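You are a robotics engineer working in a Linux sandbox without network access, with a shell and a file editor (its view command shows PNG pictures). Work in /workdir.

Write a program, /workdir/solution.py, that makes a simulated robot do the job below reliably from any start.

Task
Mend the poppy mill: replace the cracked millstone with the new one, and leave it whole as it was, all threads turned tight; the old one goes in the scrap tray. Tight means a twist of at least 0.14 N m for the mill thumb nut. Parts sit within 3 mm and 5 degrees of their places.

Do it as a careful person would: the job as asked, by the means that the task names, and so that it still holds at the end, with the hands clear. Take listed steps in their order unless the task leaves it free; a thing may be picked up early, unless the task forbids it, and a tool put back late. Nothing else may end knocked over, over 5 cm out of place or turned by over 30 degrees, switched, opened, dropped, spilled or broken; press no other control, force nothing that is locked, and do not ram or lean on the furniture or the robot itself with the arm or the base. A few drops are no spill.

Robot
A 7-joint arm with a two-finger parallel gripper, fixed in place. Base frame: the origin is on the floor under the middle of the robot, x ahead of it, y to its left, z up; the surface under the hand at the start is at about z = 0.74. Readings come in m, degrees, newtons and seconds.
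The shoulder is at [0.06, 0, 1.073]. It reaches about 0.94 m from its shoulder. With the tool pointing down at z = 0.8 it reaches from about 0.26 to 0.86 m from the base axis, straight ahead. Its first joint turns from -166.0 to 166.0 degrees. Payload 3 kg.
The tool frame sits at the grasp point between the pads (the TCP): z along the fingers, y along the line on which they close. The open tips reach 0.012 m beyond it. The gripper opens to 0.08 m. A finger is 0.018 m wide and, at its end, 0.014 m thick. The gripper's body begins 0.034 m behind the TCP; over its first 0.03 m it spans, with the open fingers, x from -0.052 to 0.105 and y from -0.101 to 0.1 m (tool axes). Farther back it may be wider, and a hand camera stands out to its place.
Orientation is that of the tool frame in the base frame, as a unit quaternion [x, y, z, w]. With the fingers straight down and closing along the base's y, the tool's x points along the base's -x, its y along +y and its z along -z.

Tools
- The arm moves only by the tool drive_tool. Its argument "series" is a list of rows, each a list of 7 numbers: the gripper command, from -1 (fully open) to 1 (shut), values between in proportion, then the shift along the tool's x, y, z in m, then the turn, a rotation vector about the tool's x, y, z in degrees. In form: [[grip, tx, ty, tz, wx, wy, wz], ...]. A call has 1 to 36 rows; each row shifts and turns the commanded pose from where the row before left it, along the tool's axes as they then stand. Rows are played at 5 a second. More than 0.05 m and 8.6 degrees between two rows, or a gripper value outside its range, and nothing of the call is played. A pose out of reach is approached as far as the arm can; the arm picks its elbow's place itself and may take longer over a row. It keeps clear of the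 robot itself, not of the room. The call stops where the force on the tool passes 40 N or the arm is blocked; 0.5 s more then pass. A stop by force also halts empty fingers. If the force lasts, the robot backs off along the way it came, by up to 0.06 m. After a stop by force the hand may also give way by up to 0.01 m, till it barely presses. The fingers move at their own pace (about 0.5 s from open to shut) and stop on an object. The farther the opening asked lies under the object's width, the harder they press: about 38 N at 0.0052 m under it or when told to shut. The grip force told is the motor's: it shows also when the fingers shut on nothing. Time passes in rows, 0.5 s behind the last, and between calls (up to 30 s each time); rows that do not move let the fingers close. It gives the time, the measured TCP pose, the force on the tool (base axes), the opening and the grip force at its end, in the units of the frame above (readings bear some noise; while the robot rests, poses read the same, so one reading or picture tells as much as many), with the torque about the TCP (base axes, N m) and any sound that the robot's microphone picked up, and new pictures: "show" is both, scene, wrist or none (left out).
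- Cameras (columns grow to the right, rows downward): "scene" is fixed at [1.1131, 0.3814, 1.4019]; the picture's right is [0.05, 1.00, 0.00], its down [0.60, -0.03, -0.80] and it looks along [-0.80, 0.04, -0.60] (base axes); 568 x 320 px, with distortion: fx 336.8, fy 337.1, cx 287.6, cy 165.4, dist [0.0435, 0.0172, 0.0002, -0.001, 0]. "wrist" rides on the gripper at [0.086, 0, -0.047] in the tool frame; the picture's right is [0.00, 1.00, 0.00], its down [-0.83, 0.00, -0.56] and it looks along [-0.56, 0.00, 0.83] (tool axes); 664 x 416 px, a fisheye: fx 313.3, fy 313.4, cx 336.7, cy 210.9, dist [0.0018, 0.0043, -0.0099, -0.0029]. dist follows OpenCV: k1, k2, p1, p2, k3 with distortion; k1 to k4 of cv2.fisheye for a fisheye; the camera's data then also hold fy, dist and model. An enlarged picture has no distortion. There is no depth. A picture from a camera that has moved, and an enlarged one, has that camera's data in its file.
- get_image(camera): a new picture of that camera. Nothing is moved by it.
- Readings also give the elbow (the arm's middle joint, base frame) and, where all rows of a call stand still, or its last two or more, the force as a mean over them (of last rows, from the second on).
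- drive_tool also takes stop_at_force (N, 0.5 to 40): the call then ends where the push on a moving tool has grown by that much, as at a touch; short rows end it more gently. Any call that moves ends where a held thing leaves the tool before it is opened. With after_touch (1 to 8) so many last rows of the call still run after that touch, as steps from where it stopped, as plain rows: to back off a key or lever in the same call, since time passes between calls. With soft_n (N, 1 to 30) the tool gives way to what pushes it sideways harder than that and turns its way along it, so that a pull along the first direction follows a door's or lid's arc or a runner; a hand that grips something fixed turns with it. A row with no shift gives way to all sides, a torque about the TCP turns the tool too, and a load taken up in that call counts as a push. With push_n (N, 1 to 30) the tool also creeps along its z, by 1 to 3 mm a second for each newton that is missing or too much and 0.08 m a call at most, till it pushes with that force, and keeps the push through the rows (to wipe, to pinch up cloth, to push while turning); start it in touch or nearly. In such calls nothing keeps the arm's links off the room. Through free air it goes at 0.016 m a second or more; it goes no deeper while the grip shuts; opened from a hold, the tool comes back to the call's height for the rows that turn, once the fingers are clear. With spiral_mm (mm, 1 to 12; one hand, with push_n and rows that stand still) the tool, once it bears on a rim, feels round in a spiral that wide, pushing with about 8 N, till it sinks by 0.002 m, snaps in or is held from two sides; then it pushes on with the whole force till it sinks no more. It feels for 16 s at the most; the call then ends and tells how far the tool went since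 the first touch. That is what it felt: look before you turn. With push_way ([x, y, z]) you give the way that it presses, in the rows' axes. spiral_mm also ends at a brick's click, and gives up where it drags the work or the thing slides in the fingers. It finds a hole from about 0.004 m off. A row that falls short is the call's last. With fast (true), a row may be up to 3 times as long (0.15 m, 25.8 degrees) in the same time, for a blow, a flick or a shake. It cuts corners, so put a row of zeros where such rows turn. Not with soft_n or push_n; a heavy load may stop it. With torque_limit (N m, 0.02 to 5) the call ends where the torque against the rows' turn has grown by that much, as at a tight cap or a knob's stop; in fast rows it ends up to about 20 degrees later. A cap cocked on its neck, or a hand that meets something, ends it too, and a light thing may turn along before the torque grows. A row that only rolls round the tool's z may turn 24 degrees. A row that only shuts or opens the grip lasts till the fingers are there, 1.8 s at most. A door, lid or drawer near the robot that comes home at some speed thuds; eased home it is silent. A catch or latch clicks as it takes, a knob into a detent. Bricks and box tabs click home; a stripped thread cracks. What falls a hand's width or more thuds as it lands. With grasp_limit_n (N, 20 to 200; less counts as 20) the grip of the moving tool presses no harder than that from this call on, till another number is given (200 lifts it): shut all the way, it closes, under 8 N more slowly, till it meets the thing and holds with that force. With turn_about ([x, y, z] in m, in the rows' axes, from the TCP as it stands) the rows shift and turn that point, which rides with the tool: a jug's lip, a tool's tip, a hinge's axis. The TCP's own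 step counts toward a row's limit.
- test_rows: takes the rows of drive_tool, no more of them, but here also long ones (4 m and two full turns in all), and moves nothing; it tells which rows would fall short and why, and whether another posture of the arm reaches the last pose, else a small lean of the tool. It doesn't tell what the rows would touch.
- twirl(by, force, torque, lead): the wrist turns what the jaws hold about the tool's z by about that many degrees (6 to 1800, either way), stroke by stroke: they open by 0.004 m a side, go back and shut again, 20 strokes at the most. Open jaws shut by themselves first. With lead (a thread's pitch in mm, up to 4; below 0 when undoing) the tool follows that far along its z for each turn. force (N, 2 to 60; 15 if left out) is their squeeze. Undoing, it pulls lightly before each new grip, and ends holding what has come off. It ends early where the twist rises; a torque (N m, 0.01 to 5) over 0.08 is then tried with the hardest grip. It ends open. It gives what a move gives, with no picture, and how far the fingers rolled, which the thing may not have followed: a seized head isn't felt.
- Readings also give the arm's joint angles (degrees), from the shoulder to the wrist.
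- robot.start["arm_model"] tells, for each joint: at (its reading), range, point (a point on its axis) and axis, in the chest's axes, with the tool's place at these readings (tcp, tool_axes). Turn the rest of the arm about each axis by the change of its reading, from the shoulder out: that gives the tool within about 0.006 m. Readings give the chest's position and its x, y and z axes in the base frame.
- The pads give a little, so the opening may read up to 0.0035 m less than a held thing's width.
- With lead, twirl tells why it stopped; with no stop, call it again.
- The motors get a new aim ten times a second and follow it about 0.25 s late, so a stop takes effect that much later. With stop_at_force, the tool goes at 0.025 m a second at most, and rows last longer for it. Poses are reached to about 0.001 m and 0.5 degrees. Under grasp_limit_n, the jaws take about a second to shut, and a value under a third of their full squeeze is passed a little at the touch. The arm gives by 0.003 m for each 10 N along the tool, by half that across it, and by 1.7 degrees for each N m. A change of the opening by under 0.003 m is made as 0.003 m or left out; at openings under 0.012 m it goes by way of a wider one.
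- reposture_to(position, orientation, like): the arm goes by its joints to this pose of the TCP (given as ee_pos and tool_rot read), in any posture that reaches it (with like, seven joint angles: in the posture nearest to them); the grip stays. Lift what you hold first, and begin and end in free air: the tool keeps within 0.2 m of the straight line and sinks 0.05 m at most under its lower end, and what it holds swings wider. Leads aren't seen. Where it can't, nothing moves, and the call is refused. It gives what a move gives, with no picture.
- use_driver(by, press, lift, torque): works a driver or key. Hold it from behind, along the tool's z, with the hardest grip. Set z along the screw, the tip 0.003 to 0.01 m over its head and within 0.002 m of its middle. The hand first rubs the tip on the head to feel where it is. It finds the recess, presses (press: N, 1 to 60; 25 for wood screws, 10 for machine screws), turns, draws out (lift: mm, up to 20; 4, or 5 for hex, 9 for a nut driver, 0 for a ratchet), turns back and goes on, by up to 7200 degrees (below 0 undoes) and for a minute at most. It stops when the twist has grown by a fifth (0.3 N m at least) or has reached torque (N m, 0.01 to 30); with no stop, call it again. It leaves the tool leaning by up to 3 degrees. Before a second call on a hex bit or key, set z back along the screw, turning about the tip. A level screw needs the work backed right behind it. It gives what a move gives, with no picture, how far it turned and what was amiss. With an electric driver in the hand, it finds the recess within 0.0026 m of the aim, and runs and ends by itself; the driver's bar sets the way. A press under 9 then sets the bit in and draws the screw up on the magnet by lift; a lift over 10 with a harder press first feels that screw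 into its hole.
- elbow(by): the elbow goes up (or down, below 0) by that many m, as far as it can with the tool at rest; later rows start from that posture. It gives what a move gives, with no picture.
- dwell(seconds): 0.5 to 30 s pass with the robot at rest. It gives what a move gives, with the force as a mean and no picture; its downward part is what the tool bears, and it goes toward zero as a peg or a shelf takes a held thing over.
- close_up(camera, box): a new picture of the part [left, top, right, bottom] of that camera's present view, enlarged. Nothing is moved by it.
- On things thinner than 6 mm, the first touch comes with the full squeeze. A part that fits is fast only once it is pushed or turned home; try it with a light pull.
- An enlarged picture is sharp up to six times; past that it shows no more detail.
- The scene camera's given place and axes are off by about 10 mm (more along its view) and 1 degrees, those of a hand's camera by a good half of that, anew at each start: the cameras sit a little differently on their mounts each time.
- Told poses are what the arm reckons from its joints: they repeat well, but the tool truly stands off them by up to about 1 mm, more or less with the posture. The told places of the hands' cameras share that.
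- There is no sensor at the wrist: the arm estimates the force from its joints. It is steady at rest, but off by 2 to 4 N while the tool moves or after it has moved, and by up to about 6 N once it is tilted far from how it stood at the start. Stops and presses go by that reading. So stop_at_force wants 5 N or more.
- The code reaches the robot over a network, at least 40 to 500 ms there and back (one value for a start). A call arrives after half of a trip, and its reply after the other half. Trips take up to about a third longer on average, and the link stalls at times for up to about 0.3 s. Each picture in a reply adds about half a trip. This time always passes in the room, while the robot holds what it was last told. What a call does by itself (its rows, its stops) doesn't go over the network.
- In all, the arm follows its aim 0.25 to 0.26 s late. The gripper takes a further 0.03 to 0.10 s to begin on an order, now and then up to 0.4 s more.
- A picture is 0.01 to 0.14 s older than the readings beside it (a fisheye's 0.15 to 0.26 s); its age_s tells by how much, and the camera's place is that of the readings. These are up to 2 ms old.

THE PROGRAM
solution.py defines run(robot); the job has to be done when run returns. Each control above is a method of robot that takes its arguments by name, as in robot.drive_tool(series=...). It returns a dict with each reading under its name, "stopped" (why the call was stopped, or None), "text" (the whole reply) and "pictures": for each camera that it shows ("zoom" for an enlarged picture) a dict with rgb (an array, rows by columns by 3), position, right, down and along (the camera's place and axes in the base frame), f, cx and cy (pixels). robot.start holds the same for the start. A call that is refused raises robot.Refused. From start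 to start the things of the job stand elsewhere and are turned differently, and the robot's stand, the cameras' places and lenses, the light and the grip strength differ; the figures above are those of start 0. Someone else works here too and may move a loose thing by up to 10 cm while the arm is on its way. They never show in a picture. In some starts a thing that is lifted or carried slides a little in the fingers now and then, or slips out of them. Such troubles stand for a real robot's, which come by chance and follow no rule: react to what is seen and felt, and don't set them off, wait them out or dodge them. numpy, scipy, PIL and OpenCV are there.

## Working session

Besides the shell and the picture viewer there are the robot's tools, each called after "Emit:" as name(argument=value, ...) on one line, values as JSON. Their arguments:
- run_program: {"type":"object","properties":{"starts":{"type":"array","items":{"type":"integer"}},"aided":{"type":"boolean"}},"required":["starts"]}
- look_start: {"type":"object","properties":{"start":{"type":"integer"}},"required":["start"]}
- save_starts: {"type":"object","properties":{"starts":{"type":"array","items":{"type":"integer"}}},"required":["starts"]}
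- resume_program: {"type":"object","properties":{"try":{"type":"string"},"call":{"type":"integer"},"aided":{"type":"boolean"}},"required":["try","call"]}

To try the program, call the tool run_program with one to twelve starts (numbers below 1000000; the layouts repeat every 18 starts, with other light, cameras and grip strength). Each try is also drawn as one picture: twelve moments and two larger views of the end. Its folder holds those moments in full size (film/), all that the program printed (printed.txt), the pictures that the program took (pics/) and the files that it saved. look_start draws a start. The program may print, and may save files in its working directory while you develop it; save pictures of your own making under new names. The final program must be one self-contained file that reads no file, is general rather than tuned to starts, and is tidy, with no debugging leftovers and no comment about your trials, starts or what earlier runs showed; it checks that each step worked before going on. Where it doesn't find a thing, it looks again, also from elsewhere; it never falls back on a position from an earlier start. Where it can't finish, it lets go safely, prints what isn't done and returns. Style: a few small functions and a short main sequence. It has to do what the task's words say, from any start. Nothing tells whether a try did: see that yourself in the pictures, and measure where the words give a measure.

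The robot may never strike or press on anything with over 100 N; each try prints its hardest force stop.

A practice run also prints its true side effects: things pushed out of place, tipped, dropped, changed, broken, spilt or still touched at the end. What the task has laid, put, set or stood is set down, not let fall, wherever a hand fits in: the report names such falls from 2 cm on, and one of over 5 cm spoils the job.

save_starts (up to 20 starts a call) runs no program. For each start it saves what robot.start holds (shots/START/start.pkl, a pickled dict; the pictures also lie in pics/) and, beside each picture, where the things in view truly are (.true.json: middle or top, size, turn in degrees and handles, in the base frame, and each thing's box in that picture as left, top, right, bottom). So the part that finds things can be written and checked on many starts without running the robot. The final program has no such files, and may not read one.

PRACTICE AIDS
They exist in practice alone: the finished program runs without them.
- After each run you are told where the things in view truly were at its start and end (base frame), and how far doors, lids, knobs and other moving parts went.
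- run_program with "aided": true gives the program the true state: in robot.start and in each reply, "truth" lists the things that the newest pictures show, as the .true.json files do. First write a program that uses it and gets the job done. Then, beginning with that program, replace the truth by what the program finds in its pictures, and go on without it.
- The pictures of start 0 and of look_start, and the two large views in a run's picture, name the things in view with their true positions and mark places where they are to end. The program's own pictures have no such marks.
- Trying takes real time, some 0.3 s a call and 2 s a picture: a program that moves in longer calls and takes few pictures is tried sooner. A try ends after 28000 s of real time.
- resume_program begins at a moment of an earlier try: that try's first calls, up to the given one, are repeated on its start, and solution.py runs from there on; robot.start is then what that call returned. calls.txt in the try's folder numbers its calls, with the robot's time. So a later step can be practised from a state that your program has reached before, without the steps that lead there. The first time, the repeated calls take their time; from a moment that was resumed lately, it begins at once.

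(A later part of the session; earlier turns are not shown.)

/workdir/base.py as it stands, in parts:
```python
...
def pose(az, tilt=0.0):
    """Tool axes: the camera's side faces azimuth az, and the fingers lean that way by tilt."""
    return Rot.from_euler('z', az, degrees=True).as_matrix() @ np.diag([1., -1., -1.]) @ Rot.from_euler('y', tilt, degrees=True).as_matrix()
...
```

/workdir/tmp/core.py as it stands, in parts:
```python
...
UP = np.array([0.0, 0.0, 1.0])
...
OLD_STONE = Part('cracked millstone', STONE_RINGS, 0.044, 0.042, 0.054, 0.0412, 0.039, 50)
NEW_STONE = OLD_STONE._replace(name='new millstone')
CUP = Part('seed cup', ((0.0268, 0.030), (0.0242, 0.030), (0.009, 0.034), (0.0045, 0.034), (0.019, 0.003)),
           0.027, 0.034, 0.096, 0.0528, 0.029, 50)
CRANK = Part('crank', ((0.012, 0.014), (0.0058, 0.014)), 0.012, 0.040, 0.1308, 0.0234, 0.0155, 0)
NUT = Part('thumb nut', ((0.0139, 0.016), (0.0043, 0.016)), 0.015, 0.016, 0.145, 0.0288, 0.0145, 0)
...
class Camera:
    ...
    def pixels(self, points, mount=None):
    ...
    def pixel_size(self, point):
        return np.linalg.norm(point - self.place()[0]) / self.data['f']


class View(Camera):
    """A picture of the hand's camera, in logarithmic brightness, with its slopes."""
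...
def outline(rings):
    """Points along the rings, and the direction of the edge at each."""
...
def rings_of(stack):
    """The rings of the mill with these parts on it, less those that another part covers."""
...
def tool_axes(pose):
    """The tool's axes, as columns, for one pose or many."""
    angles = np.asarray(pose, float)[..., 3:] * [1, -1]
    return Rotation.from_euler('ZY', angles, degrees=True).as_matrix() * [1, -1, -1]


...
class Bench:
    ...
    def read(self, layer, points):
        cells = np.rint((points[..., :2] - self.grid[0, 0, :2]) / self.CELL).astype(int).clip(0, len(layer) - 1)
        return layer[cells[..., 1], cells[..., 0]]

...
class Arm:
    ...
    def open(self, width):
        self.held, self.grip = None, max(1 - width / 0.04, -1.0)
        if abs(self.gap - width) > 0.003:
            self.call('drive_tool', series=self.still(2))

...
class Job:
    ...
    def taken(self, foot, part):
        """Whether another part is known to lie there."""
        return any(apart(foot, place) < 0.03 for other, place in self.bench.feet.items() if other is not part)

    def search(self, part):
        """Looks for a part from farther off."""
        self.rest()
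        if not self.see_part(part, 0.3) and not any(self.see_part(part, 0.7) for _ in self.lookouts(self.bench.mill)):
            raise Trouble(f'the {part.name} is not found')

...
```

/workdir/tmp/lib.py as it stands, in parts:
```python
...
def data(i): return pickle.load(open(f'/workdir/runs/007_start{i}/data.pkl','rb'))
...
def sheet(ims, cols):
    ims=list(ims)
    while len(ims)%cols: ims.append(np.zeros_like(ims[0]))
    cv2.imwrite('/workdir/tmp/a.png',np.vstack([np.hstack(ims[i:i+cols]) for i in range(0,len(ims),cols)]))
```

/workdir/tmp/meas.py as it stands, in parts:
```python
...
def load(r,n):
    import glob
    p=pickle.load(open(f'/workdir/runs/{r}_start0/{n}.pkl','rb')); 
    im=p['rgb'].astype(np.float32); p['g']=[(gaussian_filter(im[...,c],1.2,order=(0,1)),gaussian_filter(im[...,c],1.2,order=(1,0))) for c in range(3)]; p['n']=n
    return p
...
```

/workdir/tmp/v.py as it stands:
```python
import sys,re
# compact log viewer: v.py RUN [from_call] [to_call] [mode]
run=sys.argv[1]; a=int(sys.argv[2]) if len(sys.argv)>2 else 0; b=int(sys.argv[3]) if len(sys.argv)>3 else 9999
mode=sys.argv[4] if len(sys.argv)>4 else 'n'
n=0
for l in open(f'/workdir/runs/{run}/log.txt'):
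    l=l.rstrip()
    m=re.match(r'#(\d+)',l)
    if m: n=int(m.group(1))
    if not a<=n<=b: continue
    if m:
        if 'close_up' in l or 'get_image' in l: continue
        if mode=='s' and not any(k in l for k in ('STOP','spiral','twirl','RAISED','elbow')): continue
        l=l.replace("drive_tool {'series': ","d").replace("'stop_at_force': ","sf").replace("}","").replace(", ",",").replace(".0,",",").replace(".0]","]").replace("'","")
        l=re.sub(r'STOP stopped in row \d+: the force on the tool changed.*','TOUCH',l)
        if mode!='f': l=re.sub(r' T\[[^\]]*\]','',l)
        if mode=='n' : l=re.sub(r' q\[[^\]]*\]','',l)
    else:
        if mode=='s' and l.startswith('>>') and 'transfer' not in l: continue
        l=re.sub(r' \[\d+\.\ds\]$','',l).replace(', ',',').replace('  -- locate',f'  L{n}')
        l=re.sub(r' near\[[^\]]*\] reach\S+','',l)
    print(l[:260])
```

```bash
cd /workdir && python tmp/v.py 009_start0 96 116 n; python tmp/v.py 009_start0 238 260 f; echo; python tmp/v.py 009_start1 0 266 s | grep -v "share 0.[01]" | head -90; ls runs/009_start0/pics | head -8; cat tmp/mont.py
```

```text
  L96 n2 r0.012 -> [0.2586,0.4572,0.8708] ax[5.0,-2.1] share 0.48
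  -- crank_heading 335.3371614988031
#98 t295.5 d3 p[0.2594,0.4568,0.9372] h172.5 l-0.0 gap0.0454 F[0.5,0.5,0.8]
#99 t296.6 d3 p[0.2586,0.4579,0.9362] h172.5 l0.0 gap0.0454 F[1.1,1.1,1.4]
#100 t297.8 d3 p[0.2585,0.4562,0.9368] h172.9 l-0.1 gap0.0454 F[1.2,1.4,0.4]
#101 t299.0 d3 p[0.2596,0.4569,0.9365] h172.9 l-0.1 gap0.0454 F[0.7,1.3,0.2]
#102 t302.6 d15,sf10 p[0.258,0.4572,0.8861] h172.7 l0.2 gap0.0454 F[-1.6,-0.6,-0.3]
#103 t303.8 d3 p[0.258,0.4572,0.8862] h172.7 l0.2 gap0.0454 F[-1.2,-0.5,-0.3]
#104 t304.9 d3 p[0.2594,0.4571,0.8861] h172.7 l-0.2 gap0.0454 F[-1.1,-0.6,1.2]
#105 t306.1 d3 p[0.2594,0.4571,0.8861] h172.7 l-0.3 gap0.0454 F[-1.3,-0.5,1]
#106 t307.3 d3 p[0.2585,0.4569,0.8861] h172.7 l0.2 gap0.0454 F[-2.2,-1.5,1.5]
#107 t308.5 d2 p[0.2582,0.4569,0.8872] h172.7 l0.2 gap0.0219 F[-2.5,-2.2,2.6]
#108 t312.1 d15,sf20 p[0.2583,0.4568,0.9362] h172.7 l0.2 gap0.0219 F[0,0.6,-0.4]
>> set_down crank table
>> carry crank table
#109 t316.3 d18 p[0.4343,0.3569,0.9364] h-67.2 l-0.1 gap0.0219 F[-0.7,-0.1,0.4]
#110 t318.5 d8 p[0.433,0.3567,0.8105] h-67.2 l-0.1 gap0.0219 F[-1.3,-0.4,-0.7]
>> see_held crank
  L111 n2 r0.012 -> [0.431,0.3621,0.7912] ax[-0.4,4.2] share 0.62
#112 t319.9 d3 p[0.4364,0.3501,0.8104] h-67.5 l-4.2 gap0.0219 F[-1.3,-0.4,-0.6]
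#113 t323.8 d18,sf6 p[0.4365,0.3497,0.7561] h-67.5 l-4.2 gap0.0219 F[0.3,0.8,0.9] TOUCH
>> let_go crank
#114 t325.0 d2 p[0.4365,0.3497,0.7561] h-67.5 l-4.2 gap0.0458 F[0.5,0.4,0.7]
#115 t329.2 d18,sf15 p[0.4368,0.3503,0.8153] h-67.5 l-4.1 gap0.0458 F[-0.1,-1.5,1]
  L116 n2 r0.012 -> [0.4356,0.3517,0.7399] ax[-0.0,-0.1] share 0.68
  L238 n2 r0.012 -> [0.4358,0.3517,0.7394] ax[-0.0,-0.1] share 0.64
  -- crank_heading 450.85050786695047
#240 t551.2 d3 p[0.4359,0.3522,0.8155] h-81.0 l0.1 gap0.045 F[-0.7,-0.9,0.3] T[-0.18,0,0.07] q[30,22,12,134,-11,25,-48]
#241 t552.3 d3 p[0.4359,0.3514,0.8153] h-81.0 l0.1 gap0.045 F[-0.9,-1.4,0.1] T[-0.05,0.01,0.14] q[30,22,12,134,-11,25,-48]
#242 t556.5 d18,sf10 p[0.4357,0.3512,0.7551] h-81.0 l0.1 gap0.045 F[-0.8,-0.9,2.6] T[-0.02,0.05,0.06] q[34,31,8,132,-13,18,-47]
#243 t557.7 d3 p[0.4361,0.3512,0.7544] h-81.0 l0.1 gap0.045 F[0.1,-0.8,2.7] T[-0.08,0.12,0.16] q[34,31,8,131,-13,18,-47]
#244 t558.9 d3 p[0.4358,0.3522,0.7553] h-81.0 l0.1 gap0.045 F[-0.1,-1.3,1.9] T[-0.15,0.07,0.19] q[34,31,8,131,-13,18,-47]
#245 t560.0 d3 p[0.4358,0.3512,0.7542] h-81.0 l-0.2 gap0.045 F[-1.1,-1.1,2.1] T[0,-0.14,0.15] q[34,31,7,132,-13,18,-46]
#246 t561.2 d3 p[0.4352,0.3522,0.7552] h-81.0 l-0.2 gap0.045 F[-1,-1,1.5] T[-0.06,-0.06,0.11] q[34,31,8,132,-13,18,-46]
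#247 t562.4 d2 p[0.4352,0.3522,0.7551] h-81.0 l-0.2 gap0.023 F[-1,-1.1,1.6] T[-0.03,-0.03,0.12] q[34,31,8,132,-13,18,-46]
#248 t565.0 d10 p[0.4363,0.353,0.9368] h-81.0 l0.3 gap0.023 F[-1.5,0.3,0] T[-0.09,-0.1,-0.16] q[28,6,15,133,-2,42,-54]
>> put_on crank
>> carry crank mill
#249 t569.0 d17 p[0.2582,0.4576,0.9368] h163.3 l0.1 gap0.023 F[0.4,0.2,-0.2] T[-0.03,0.15,0.13] q[44,3,23,137,-2,40,85]
  L250 n9 r0.0688 -> [0.2585,0.4569,0.7403] ax[0.3,-0.1] share 0.66
>> see_held crank
  L251 n2 r0.012 -> [0.2599,0.4571,0.9201] ax[0.2,-0.6] share 0.79
#252 t570.8 d4 p[0.2571,0.4573,0.9216] h163.8 l-0.5 gap0.023 F[-2.4,1.1,0.6] T[-0.06,-0.18,0.12] q[44,5,23,137,-4,38,86]
#253 t572.0 d3 p[0.2571,0.4572,0.9215] h163.3 l-0.3 gap0.023 F[-1.7,0.8,0.4] T[-0.04,-0.23,0.24] q[44,5,23,138,-4,37,86]
#254 t573.1 d3 p[0.2562,0.4575,0.921] h163.8 l-0.3 gap0.023 F[-1.4,0.8,0.1] T[-0.06,-0.16,0.11] q[44,5,23,137,-4,38,86]
#255 t574.3 d3 p[0.256,0.4575,0.9219] h163.3 l-0.3 gap0.023 F[-1.3,0.2,0.6] T[-0.04,-0.1,0.12] q[44,5,23,137,-4,38,86]
#256 t575.6 d12,sf8 p[0.2565,0.458,0.9161] h163.3 l-0.4 gap0.023 F[-0.7,-0.3,2] T[-0.05,-0.01,0.16] q[44,6,23,137,-4,37,87] TOUCH
#257 t581.5 d5,push_n: 10,push_way: [0.01,0,1],spiral_mm: 4 p[0.2598,0.4566,0.8849] h163.4 l-0.1 gap0.023 F[-0.1,0.9,1.2] T[-0.22,0.11,0.08] q[44,10,22,138,-7,33,88] STOP stopped in row 5: it sank and bears again,or is held from two sides; the commanded pose i
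   TEXT
#258 t582.6 d3,sf12 p[0.2599,0.4567,0.8849] h163.3 l-0.2 gap0.023 F[-1.5,-1.3,8.9] T[-0.26,0.07,0.06] q[44,10,22,138,-8,33,88]
>> let_go crank
#259 t584.2 d2 p[0.2598,0.4566,0.8849] h163.3 l-0.2 gap0.0448 F[-0.8,1.1,1.5] T[-0.26,0.02,0.08] q[44,10,22,138,-7,33,88]
#260 t587.8 d15,sf15 p[0.2597,0.4567,0.9341] h163.3 l-0.2 gap0.0448 F[-2.3,0.3,-0.3] T[-0.15,-0.3,0.16] q[43,4,23,137,-3,40,85]

  L3 n8 r0.0688 -> [0.3554,0.4996,0.7461] ax[0.2,0.0] share 0.71
  L12 n8 r0.0688 -> [0.3521,0.4955,0.7564] ax[0.3,0.2] share 0.42
  L18 n8 r0.0688 -> [0.3527,0.4982,0.7577] ax[-0.1,-0.0] share 0.38
  L24 n8 r0.0688 -> [0.359,0.5071,0.747] ax[0.2,-0.1] share 0.71
  L39 n8 r0.0688 -> [0.3534,0.5,0.7481] ax[0.1,-0.0] share 0.30
  L39 n8 r0.0688 -> [0.3603,0.5115,0.7448] ax[-0.0,-0.2] share 0.68
  L39 n8 r0.0688 -> [0.3555,0.4961,0.748] ax[0.2,-0.1] share 0.32
  L39 n8 r0.0688 -> [0.3667,0.4968,0.745] ax[0.1,0.3] share 0.67
  L39 n8 r0.0688 -> [0.3622,0.4986,0.7469] ax[-0.1,0.0] share 0.90
  -- calibrate [0.363,0.5038,0.7395] mount [-0.005,-0.0053,0.0056,0.0046,-0.0021,-0.0035]
  -- crank_heading 358.1689186858568
  -- find_scrap_tray [0.615,0.4478,0.744]
>> transfer thumb nut table
  L44 n8 r0.0688 -> [0.3628,0.5039,0.7396] ax[-0.0,0.0] share 0.57
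  L45 n2 r0.0139 -> [0.3627,0.504,0.8845] ax[0.0,0.2] share 0.92
#53 t143.9 twirl {by: -900,force: 20,lead: -1.25 p[0.3626,0.5039,0.9026] h8.6 l-0.1 gap0.0456 F[1.3,-1.1,0.3] q[25,24,35,118,-20,43,-117]
   TEXT
#54 t145.1 elbow {by: 0.2 p[0.3625,0.504,0.9027] h8.6 l-0.1 gap0.0456 F[1.4,-0.3,-1.4] q[37,21,23,119,-12,42,-122]
#55 t217.3 twirl {by: -900,force: 20,lead: -1.25 p[0.3629,0.5039,0.9064] h9.5 l-0.8 gap0.0449 F[2.1,-0.2,-1.8] q[20,25,40,118,-22,45,-116]
   TEXT
#56 t218.4 elbow {by: 0.2 p[0.3629,0.5038,0.9065] h9.5 l-0.8 gap0.0449 F[-0.8,-2.6,-0.1] q[28,23,32,118,-16,44,-120]
#57 t264.3 twirl {by: -900,force: 20,lead: -1.25 p[0.3626,0.504,0.9136] h100.2 l-0.1 gap0.0289 F[0.6,-1,-2.1] q[6,32,56,117,-35,50,-198] STOP it has come off its thread and is still held
   TEXT
  L62 n2 r0.0139 -> [0.1636,0.4626,0.7911] ax[-0.9,-0.3] share 0.97
#67 t283.8 d18,sf6 p[0.1615,0.4642,0.7564] h-39.8 l-0.5 gap0.0285 F[2.1,-1.3,-0.7] q[42,32,28,136,-45,20,-30] TOUCH
  L70 n2 r0.0139 -> [0.1619,0.464,0.7401] ax[0.1,0.0] share 0.97
>> transfer crank table
#73 t295.5 elbow {by: 0.2 p[0.363,0.504,1.0207] h-39.8 l-0.1 gap0.0507 F[-0.1,-0.1,-1.5] q[38,10,22,114,-4,57,-78]
  L77 n9 r0.0688 -> [0.3631,0.5038,0.7396] ax[-0.0,0.0] share 0.58
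  L78 n2 r0.012 -> [0.3645,0.5046,0.868] ax[6.1,0.3] share 0.49
  -- crank_heading 356.78963058048464
  L90 n2 r0.012 -> [0.0273,0.4697,0.7933] ax[3.1,2.9] share 0.59
#95 t335.9 d19,sf6 p[0.0176,0.4566,0.7527] h-125.8 l-4.1 gap0.0218 F[1.7,-1.2,-1.4] q[85,27,5,142,-32,9,68] TOUCH
  L98 n2 r0.012 -> [0.0184,0.4575,0.7387] ax[-0.0,0.0] share 0.64
  -- crank_heading 391.69253630285067
>> transfer seed cup table
  L105 n6 r0.0688 -> [0.3625,0.5035,0.7392] ax[0.1,0.2] share 0.79
  L106 n5 r0.0268 -> [0.3627,0.5037,0.8356] ax[-0.1,0.2] share 0.92
  L120 n5 r0.0268 -> [0.2378,0.3837,0.7936] ax[0.3,-0.0] share 0.84
#121 t386.5 d19,sf6 p[0.238,0.3851,0.769] h90.5 l50.2 gap0.053 F[3.6,-2.8,-3.6] q[51,22,7,150,144,42,4] TOUCH
  L124 n5 r0.0268 -> [0.2378,0.3839,0.7398] ax[0.1,0.3] share 1.00
>> transfer cracked millstone scrap
#127 t398.1 elbow {by: 0.2 p[0.3628,0.5033,1.0205] h150.1 l-0.0 gap0.0749 F[3.3,-0.9,-1.3] q[48,10,12,114,-2,56,90]
  L131 n3 r0.0688 -> [0.3625,0.5034,0.7395] ax[-0.0,0.6] share 0.93
  L132 n3 r0.0439 -> [0.3624,0.5036,0.793] ax[0.7,0.3] share 0.84
  -- find_scrap_tray [0.611,0.4518,0.744]
  L143 n3 r0.0439 -> [0.6145,0.4473,0.7982] ax[0.2,0.1] share 0.66
#147 t439.2 d19,sf6 p[0.6161,0.448,0.7827] h150.2 l50.0 gap0.0413 F[3.1,-2.7,-4.5] q[24,80,9,36,32,94,52] TOUCH
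  L150 n3 r0.0439 -> [0.6159,0.4479,0.7427] ax[0.5,0.3] share 0.88
>> transfer new millstone mill
  L155 n3 r0.0439 -> [0.0484,0.6278,0.7429] ax[0.3,0.2] share 0.92
  L163 n3 r0.0688 -> [0.3622,0.504,0.7398] ax[0.2,0.2] share 0.82
  L165 n3 r0.0439 -> [0.362,0.5038,0.9217] ax[-0.3,0.1] share 0.67
#170 t486.2 d31,sf8 p[0.3624,0.5038,0.8315] h138.5 l50.1 gap0.0406 F[4.8,-3.6,-4.8] q[36,34,13,114,59,53,43] TOUCH
  L173 n3 r0.0688 -> [0.3624,0.5034,0.7394] ax[-0.1,-0.2] share 0.93
  L174 n3 r0.0439 -> [0.3618,0.5033,0.7932] ax[0.4,0.2] share 0.87
>> transfer seed cup mill
  L180 n5 r0.0268 -> [0.238,0.384,0.74] ax[0.1,0.3] share 1.00
  L189 n6 r0.0688 -> [0.3629,0.504,0.7399] ax[-0.0,-0.1] share 0.82
  L191 n5 r0.0268 -> [0.3626,0.5044,0.9198] ax[0.1,0.3] share 0.82
#196 t536.5 d21,sf8 p[0.363,0.5038,0.8651] h87.2 l50.1 gap0.0519 F[5.6,-3.4,-0.7] q[51,22,7,126,122,24,34] TOUCH
  L199 n6 r0.0688 -> [0.3628,0.5036,0.7396] ax[-0.8,-0.0] share 0.77
  L200 n5 r0.0268 -> [0.363,0.504,0.8358] ax[0.1,0.3] share 0.93
>> transfer crank mill
  L206 n2 r0.012 -> [0.0186,0.4574,0.7388] ax[-0.0,-0.0] share 0.62
  -- crank_heading 390.769899435396
  L217 n9 r0.0688 -> [0.3626,0.5034,0.7399] ax[0.2,0.3] share 0.64
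  L218 n2 r0.012 -> [0.3657,0.5021,0.9192] ax[0.2,0.2] share 0.68
#223 t581.0 d12,sf8 p[0.3602,0.5053,0.9145] h163.3 l-0.0 gap0.0218 F[1.7,-1.3,-1] q[54,18,6,119,-3,43,78] TOUCH
#224 t586.1 d5,push_n: 10,push_way: [0,0,1],spiral_mm: 4 p[0.3626,0.5044,0.8836] h163.3 l0.2 gap0.0218 F[0.9,-1.3,-1.3] q[53,22,6,119,-3,39,78] STOP stopped in row 5: it sank and bears again,or is held from two sides; the commanded pose is now the measured one
   TEXT
  L228 n9 r0.0688 -> [0.3608,0.5038,0.7406] ax[-0.3,0.6] share 0.34
  L230 n9 r0.0688 -> [0.3609,0.5038,0.7406] ax[-0.4,0.5] share 0.35
Traceback (most recent call last):
  File "solution.py",line 986,in run
    _run(_Proxy(robot))
    ~~~~^^^^^^^^^^^^^^^
  File "solution.py",line 894,in run
    job.transfer(part,goal)
    ~~~~~~~~~~~~^^^^^^^^^^^^
  File "solution.py",line 970,in wrapped_fn
    return fn(self,*a,**k)
  File "solution.py",line 881,in transfer
    self.put_on(part)
    ~~~~~~~~~~~^^^^^^
  File "solution.py",line 970,in wrapped_fn
    return fn(self,*a,**k)
  File "solution.py",line 867,in put_on
    raise Trouble(f'the {part.name} is not on its seat')
<run_path>.Trouble: the crank is not on its seat
000_scene.json
000_scene.png
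000_wrist.json
000_wrist.png
002_wrist.json
002_wrist.png
003_zoom.json
003_zoom.png
import sys,cv2,numpy as np
d=sys.argv[1]; cols=int(sys.argv[2]); sz=int(sys.argv[3]); ims=[]
for n in sys.argv[4:]:
    im=cv2.imread(f'{d}/{n}.png'); s=sz/max(im.shape[:2]); im=cv2.resize(im,None,fx=s,fy=s,interpolation=cv2.INTER_AREA)
    c=np.zeros((sz,sz,3),np.uint8); c[:im.shape[0],:im.shape[1]]=im[:sz,:sz]; cv2.putText(c,n,(4,14),0,0.5,(0,255,255),1); ims.append(c)
while len(ims)%cols: ims.append(np.zeros_like(ims[0]))
cv2.imwrite('/workdir/tmp/a.png',np.vstack([np.hstack(ims[i:i+cols]) for i in range(0,len(ims),cols)]))
```

```bash
cd /workdir && cat tmp/lib.py; cat runs/009_start0/pics/251_zoom.json | head -c 900; python tmp/mont.py runs/009_start0/pics 3 420 077_zoom 096_zoom 111_zoom 116_zoom 251_zoom 261_zoom
```

```text
import sys, glob, pickle, time
exec(''.join(open(f).read() for f in sorted(glob.glob('/workdir/src/[a-y]_*.py'))))
np.set_printoptions(precision=2, suppress=True, linewidth=200)
def data(i): return pickle.load(open(f'/workdir/runs/007_start{i}/data.pkl','rb'))
def truths(D): return {t['name']:t for n in ('o0','o1','o2','o3') for t in D[n]['truth']}
def draw(view, points, mount=None, size=480):
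    im = view.data['rgb'][:,:,::-1].copy()
    for u in view.pixels(points, mount):
        if abs(u).max()<5000: cv2.circle(im,(int(u[0]*16),int(u[1]*16)),20,(0,0,255),-1,cv2.LINE_AA,4)
    c=np.zeros((size,size,3),np.uint8); s=size/max(im.shape[:2]); im=cv2.resize(im,None,fx=s,fy=s,interpolation=cv2.INTER_AREA); c[:im.shape[0],:im.shape[1]]=im[:size,:size]; return c
def sheet(ims, cols):
    ims=list(ims)
    while len(ims)%cols: ims.append(np.zeros_like(ims[0]))
    cv2.imwrite('/workdir/tmp/a.png',np.vstack([np.hstack(ims[i:i+cols]) for i in range(0,len(ims),cols)]))cat: runs/009_start0/pics/251_zoom.json: No such file or directory
[ WARN:0@0.008] global loadsave.cpp:275 findDecoder imread_('runs/009_start0/pics/077_zoom.png'): can't open/read file: check file path/integrity
Traceback (most recent call last):
  File "/workdir/tmp/mont.py", line 4, in <module>
    im=cv2.imread(f'{d}/{n}.png'); s=sz/max(im.shape[:2]); im=cv2.resize(im,None,fx=s,fy=s,interpolation=cv2.INTER_AREA)
                                            ^^^^^^^^
AttributeError: 'NoneType' object has no attribute 'shape'
```

View /workdir/tmp/a.png

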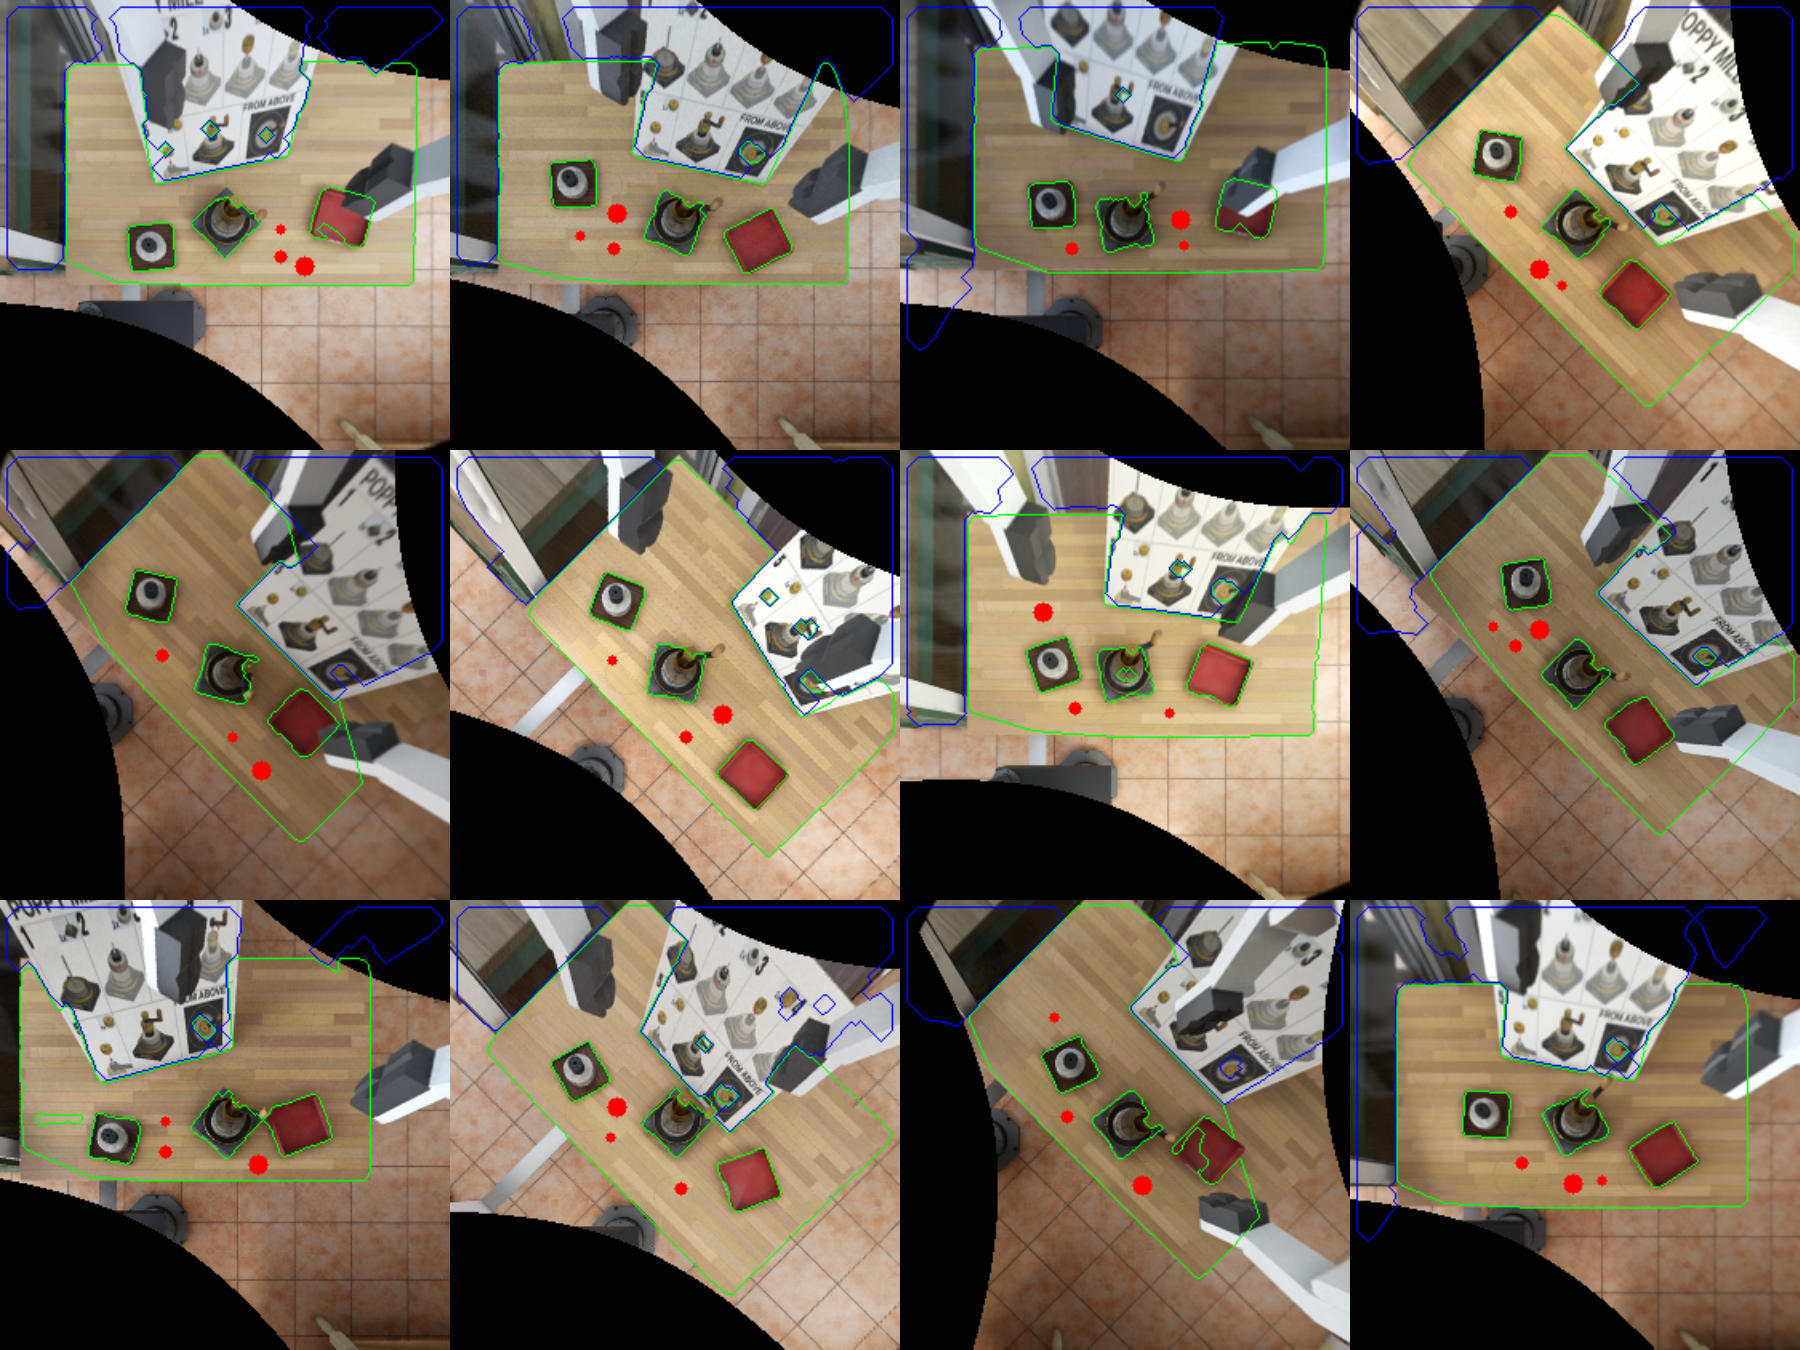

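```bash
cd /workdir && ls runs/009_start0/pics/*.png | xargs -n1 basename | tr '\n' ' '; echo; ls runs/009_start0; head -c 700 runs/009_start0/pics/003_zoom.json; head -5 runs/009_start0/calls.txt | cut -c1-200
```

```text
000_scene.png 000_wrist.png 002_wrist.png 003_zoom.png 004_zoom.png 005_zoom.png 006_zoom.png 009_wrist.png 010_zoom.png 012_wrist.png 015_wrist.png 017_wrist.png 019_wrist.png 020_zoom.png 024_zoom.png 028_zoom.png 031_zoom.png 035_zoom.png 038_zoom.png 045_zoom.png 046_zoom.png 063_zoom.png 072_zoom.png 080_zoom.png 081_wrist.png 082_zoom.png 083_zoom.png 084_zoom.png 085_zoom.png 090_zoom.png 091_zoom.png 092_zoom.png 095_zoom.png 096_wrist.png 097_zoom.png 098_zoom.png 099_zoom.png 100_zoom.png 104_zoom.png 105_zoom.png 106_zoom.png 110_zoom.png 111_zoom.png 112_zoom.png 127_zoom.png 133_zoom.png 134_zoom.png 142_zoom.png 143_zoom.png 158_zoom.png 167_zoom.png 174_zoom.png 175_zoom.png 187_wrist.png 188_zoom.png 197_zoom.png 203_zoom.png 216_zoom.png 218_zoom.png 226_zoom.png 227_zoom.png 235_zoom.png 245_zoom.png 247_zoom.png 256_zoom.png 257_zoom.png 264_zoom.png 265_zoom.png 277_zoom.png 278_zoom.png 288_zoom.png 289_wrist.png 290_zoom.png 291_zoom.png 293_zoom.png 294_zoom.png 
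calls.txt
film
film.png
log.txt
pics
printed.txt
solution.py
{"position": [0.1409, 0.3185, 1.2882], "right": [-0.968, 0.2509, -0.0012], "down": [0.2364, 0.9134, 0.3314], "along": [0.0842, 0.3206, -0.9435], "f": 1475.9, "cx": 598.9, "cy": 357.2, "age_s": 0.229}1 3.0 s drive_tool
2 3.0 s get_image
3 3.7 s close_up
4 4.1 s close_up
5 4.4 s close_up
```

```bash
cd /workdir && cat >> tmp/lib.py <<'EOF'
import json, re, os
class Run:
    """Pictures of a try by call number, with the pose at which each was taken."""
    def __init__(self, name):
        self.dir=f'/workdir/runs/{name}'
        files=sorted(f for f in glob.glob(self.dir+'/pics/*.png') if not os.path.basename(f).startswith('000'))
        self.pics={}; self.pose={}; self.loc={}; pose=None; k=0; n=0; self.mount=np.zeros(6); self.gap={}; gap=None
        for l in open(self.dir+'/log.txt'):
            m=re.match(r'#(\d+)',l)
            if m:
                n=int(m.group(1))
                p=re.search(r' p\[([^\]]*)\] h(\S+) l(\S+) gap(\S+)',l)
                if p: pose=np.array([*map(float,p.group(1).split(',')),float(p.group(2)),float(p.group(3))]); gap=float(p.group(4))
                elif ('close_up' in l or 'get_image' in l) and k<len(files): self.pics[n]=files[k]; k+=1
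                self.pose[n]=pose; self.gap[n]=gap
            elif '-- calibrate' in l:
                a=re.findall(r'\[([^\]]*)\]',l); self.mill=np.array(eval(a[0])); self.mount=np.array(eval(a[1]))
            elif '-- locate' in l:
                a=re.findall(r'\[([^\]]*)\]',l)
                self.loc.setdefault(n,[]).append(dict(n=int(re.search(r' n(\d+)',l).group(1)),r=float(re.search(r' r([\d.]+)',l).group(1)),near=np.array(eval(a[0])),foot=np.array(eval(a[1])),share=float(re.search(r'share (\S+)',l).group(1)),reach=float(re.search(r'reach(\S+)',l).group(1))))
    def view(self,n):
        f=self.pics[n]; d=json.load(open(f[:-3]+'json')); d={k:(np.array(v) if isinstance(v,list) else v) for k,v in d.items()}
        d['rgb']=cv2.imread(f)[:,:,::-1]
        return View(d,tool_axes(self.pose[n]),self.mount)
def crop(view, centre, reach, points=None, size=420, gain=1.0):
    im=np.clip(255*(view.data['rgb'][:,:,::-1]/255.)**(1/gain),0,255).astype(np.uint8)
    c=view.pixels(np.asarray(centre)); h=reach/view.pixel_size(np.asarray(centre)); s=size/2/h
    M=np.array([[s,0,size/2-s*c[0]],[0,s,size/2-s*c[1]]]); out=cv2.warpAffine(im,M,(size,size),flags=cv2.INTER_LINEAR)
    if points is not None:
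        for u in view.pixels(points)*s+M[:,2]:
            if abs(u).max()<5000: cv2.circle(out,(int(u[0]*16),int(u[1]*16)),14,(0,0,255),-1,cv2.LINE_AA,4)
    return out
EOF
cat > tmp/t20.py <<'EOF'
exec(open('/workdir/tmp/lib.py').read())
ims=[]
for name,ns in (('009_start0',(77,96,111,116,251)),('009_start1',(78,90,98,218))):
    R=Run(name)
    for n in ns:
        v=R.view(n); f=R.loc[n][0]['foot']
        ims.append(crop(v,f+0.012*UP,0.024,outline(CRANK.rings)[0]+f,gain=1.8))
sheet(ims,3)
EOF
python tmp/t20.py
```

```text
(no output)
```

View /workdir/tmp/a.png

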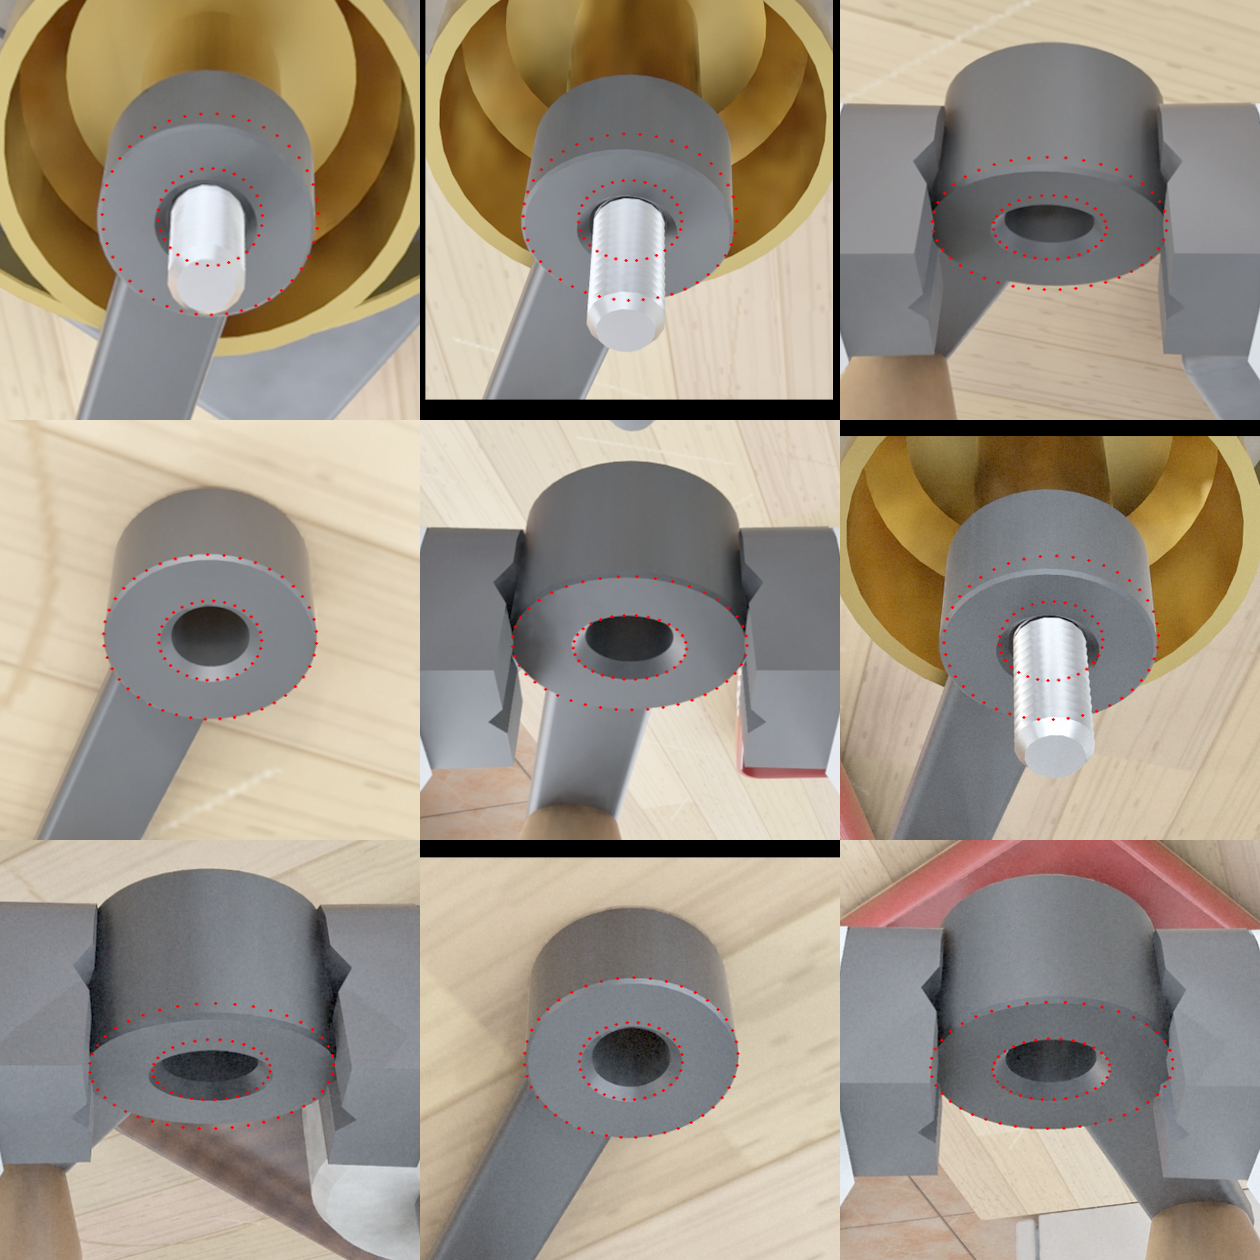

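```bash
cd /workdir && cat > tmp/t21.py <<'EOF'
exec(open('/workdir/tmp/lib.py').read())
ims=[]
for name,ns in (('009_start0',(67,81,95,261)),('009_start1',(77,228))):
    R=Run(name)
    for n in ns:
        v=R.view(n); f=R.loc[n][0]['foot']
        ims.append(crop(v,f+0.07*UP,0.1,outline(rings_of([OLD_STONE,CUP]))[0]+f,size=520,gain=1.3))
sheet(ims,3)
EOF
python tmp/t21.py; python - <<'EOF'
import pickle
s=pickle.load(open('/workdir/shots/0/start.pkl','rb')); print(s['arm_model']['range'])
EOF
```

```text
[[-164.0, 164.0], [-99.0, 99.0], [-164.0, 164.0], [6.0, 174.0], [-164.0, 164.0], [-33.0, 179.0], [-209.0, 119.0]]
```

View /workdir/tmp/a.png

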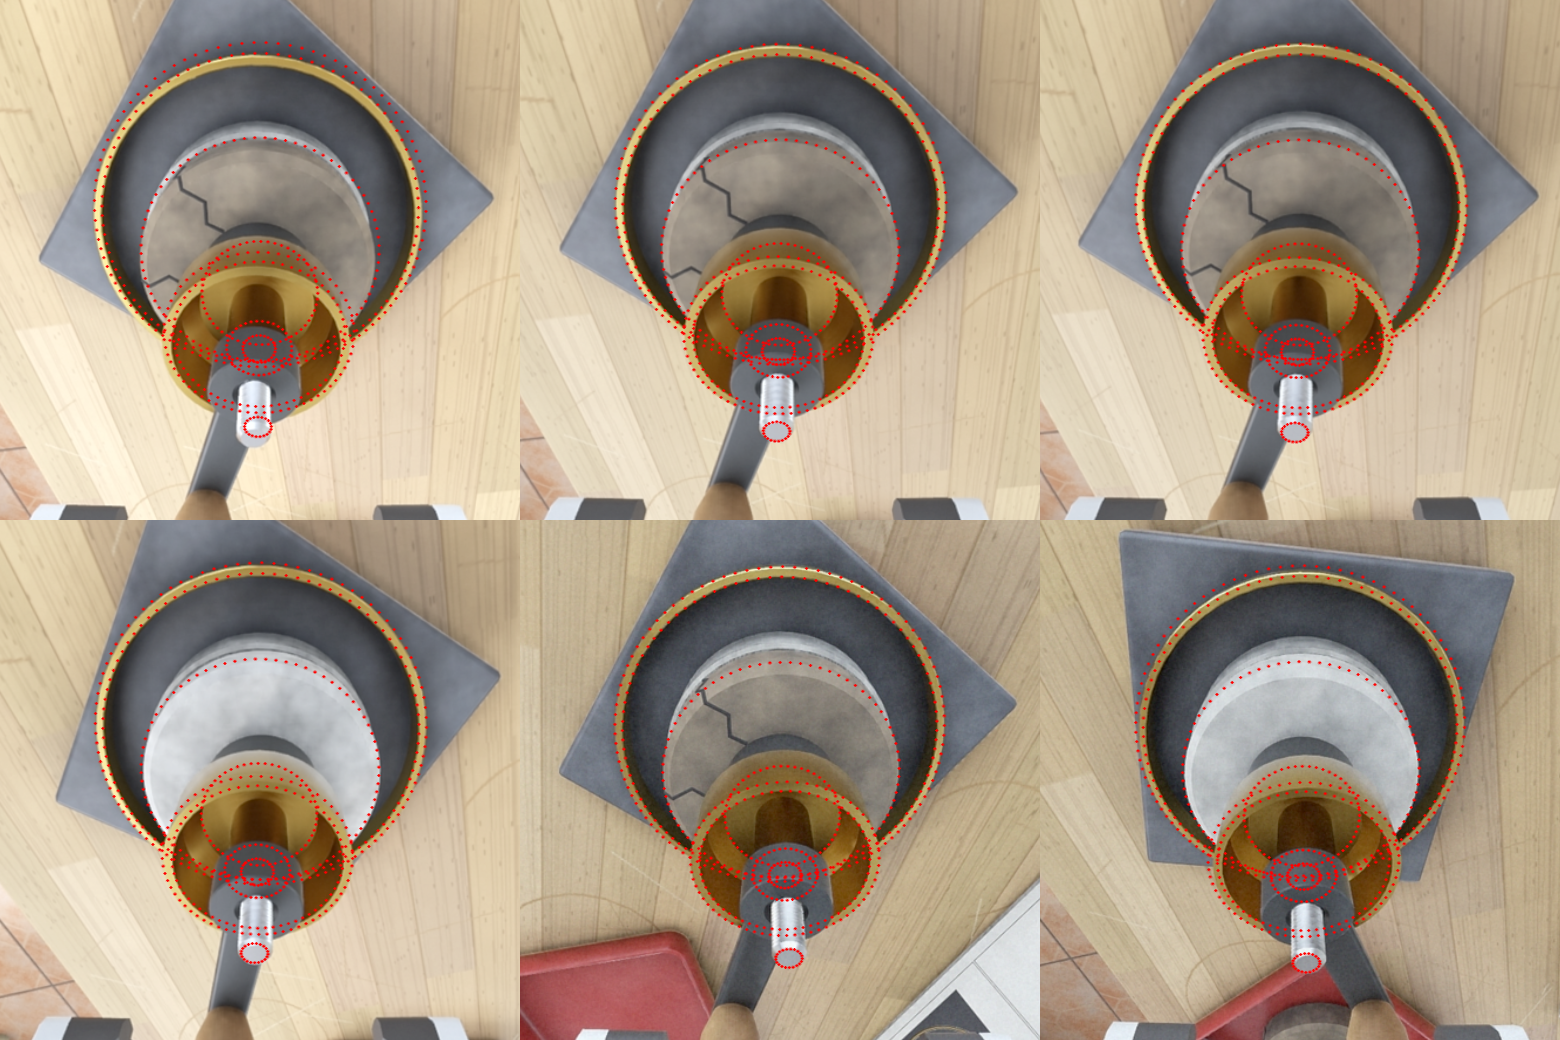

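```bash
cd /workdir && cat > tmp/t22.py <<'EOF'
exec(open('/workdir/tmp/lib.py').read())
ims=[]
for name,items in (('009_start0',((52,NUT),(60,NUT),(139,CUP),(147,CUP),(167,OLD_STONE),(195,NEW_STONE),(181,NEW_STONE))),('009_start1',((62,NUT),(165,NEW_STONE)))):
    R=Run(name)
    for n,p in items:
        v=R.view(n); f=R.loc[n][0]['foot']
        ims.append(crop(v,f+p.height*0.6*UP,p.radius*1.5,outline(p.rings)[0]+f,gain=1.3,size=460))
sheet(ims,3)
EOF
python tmp/t22.py
```

```text
(no output)
```

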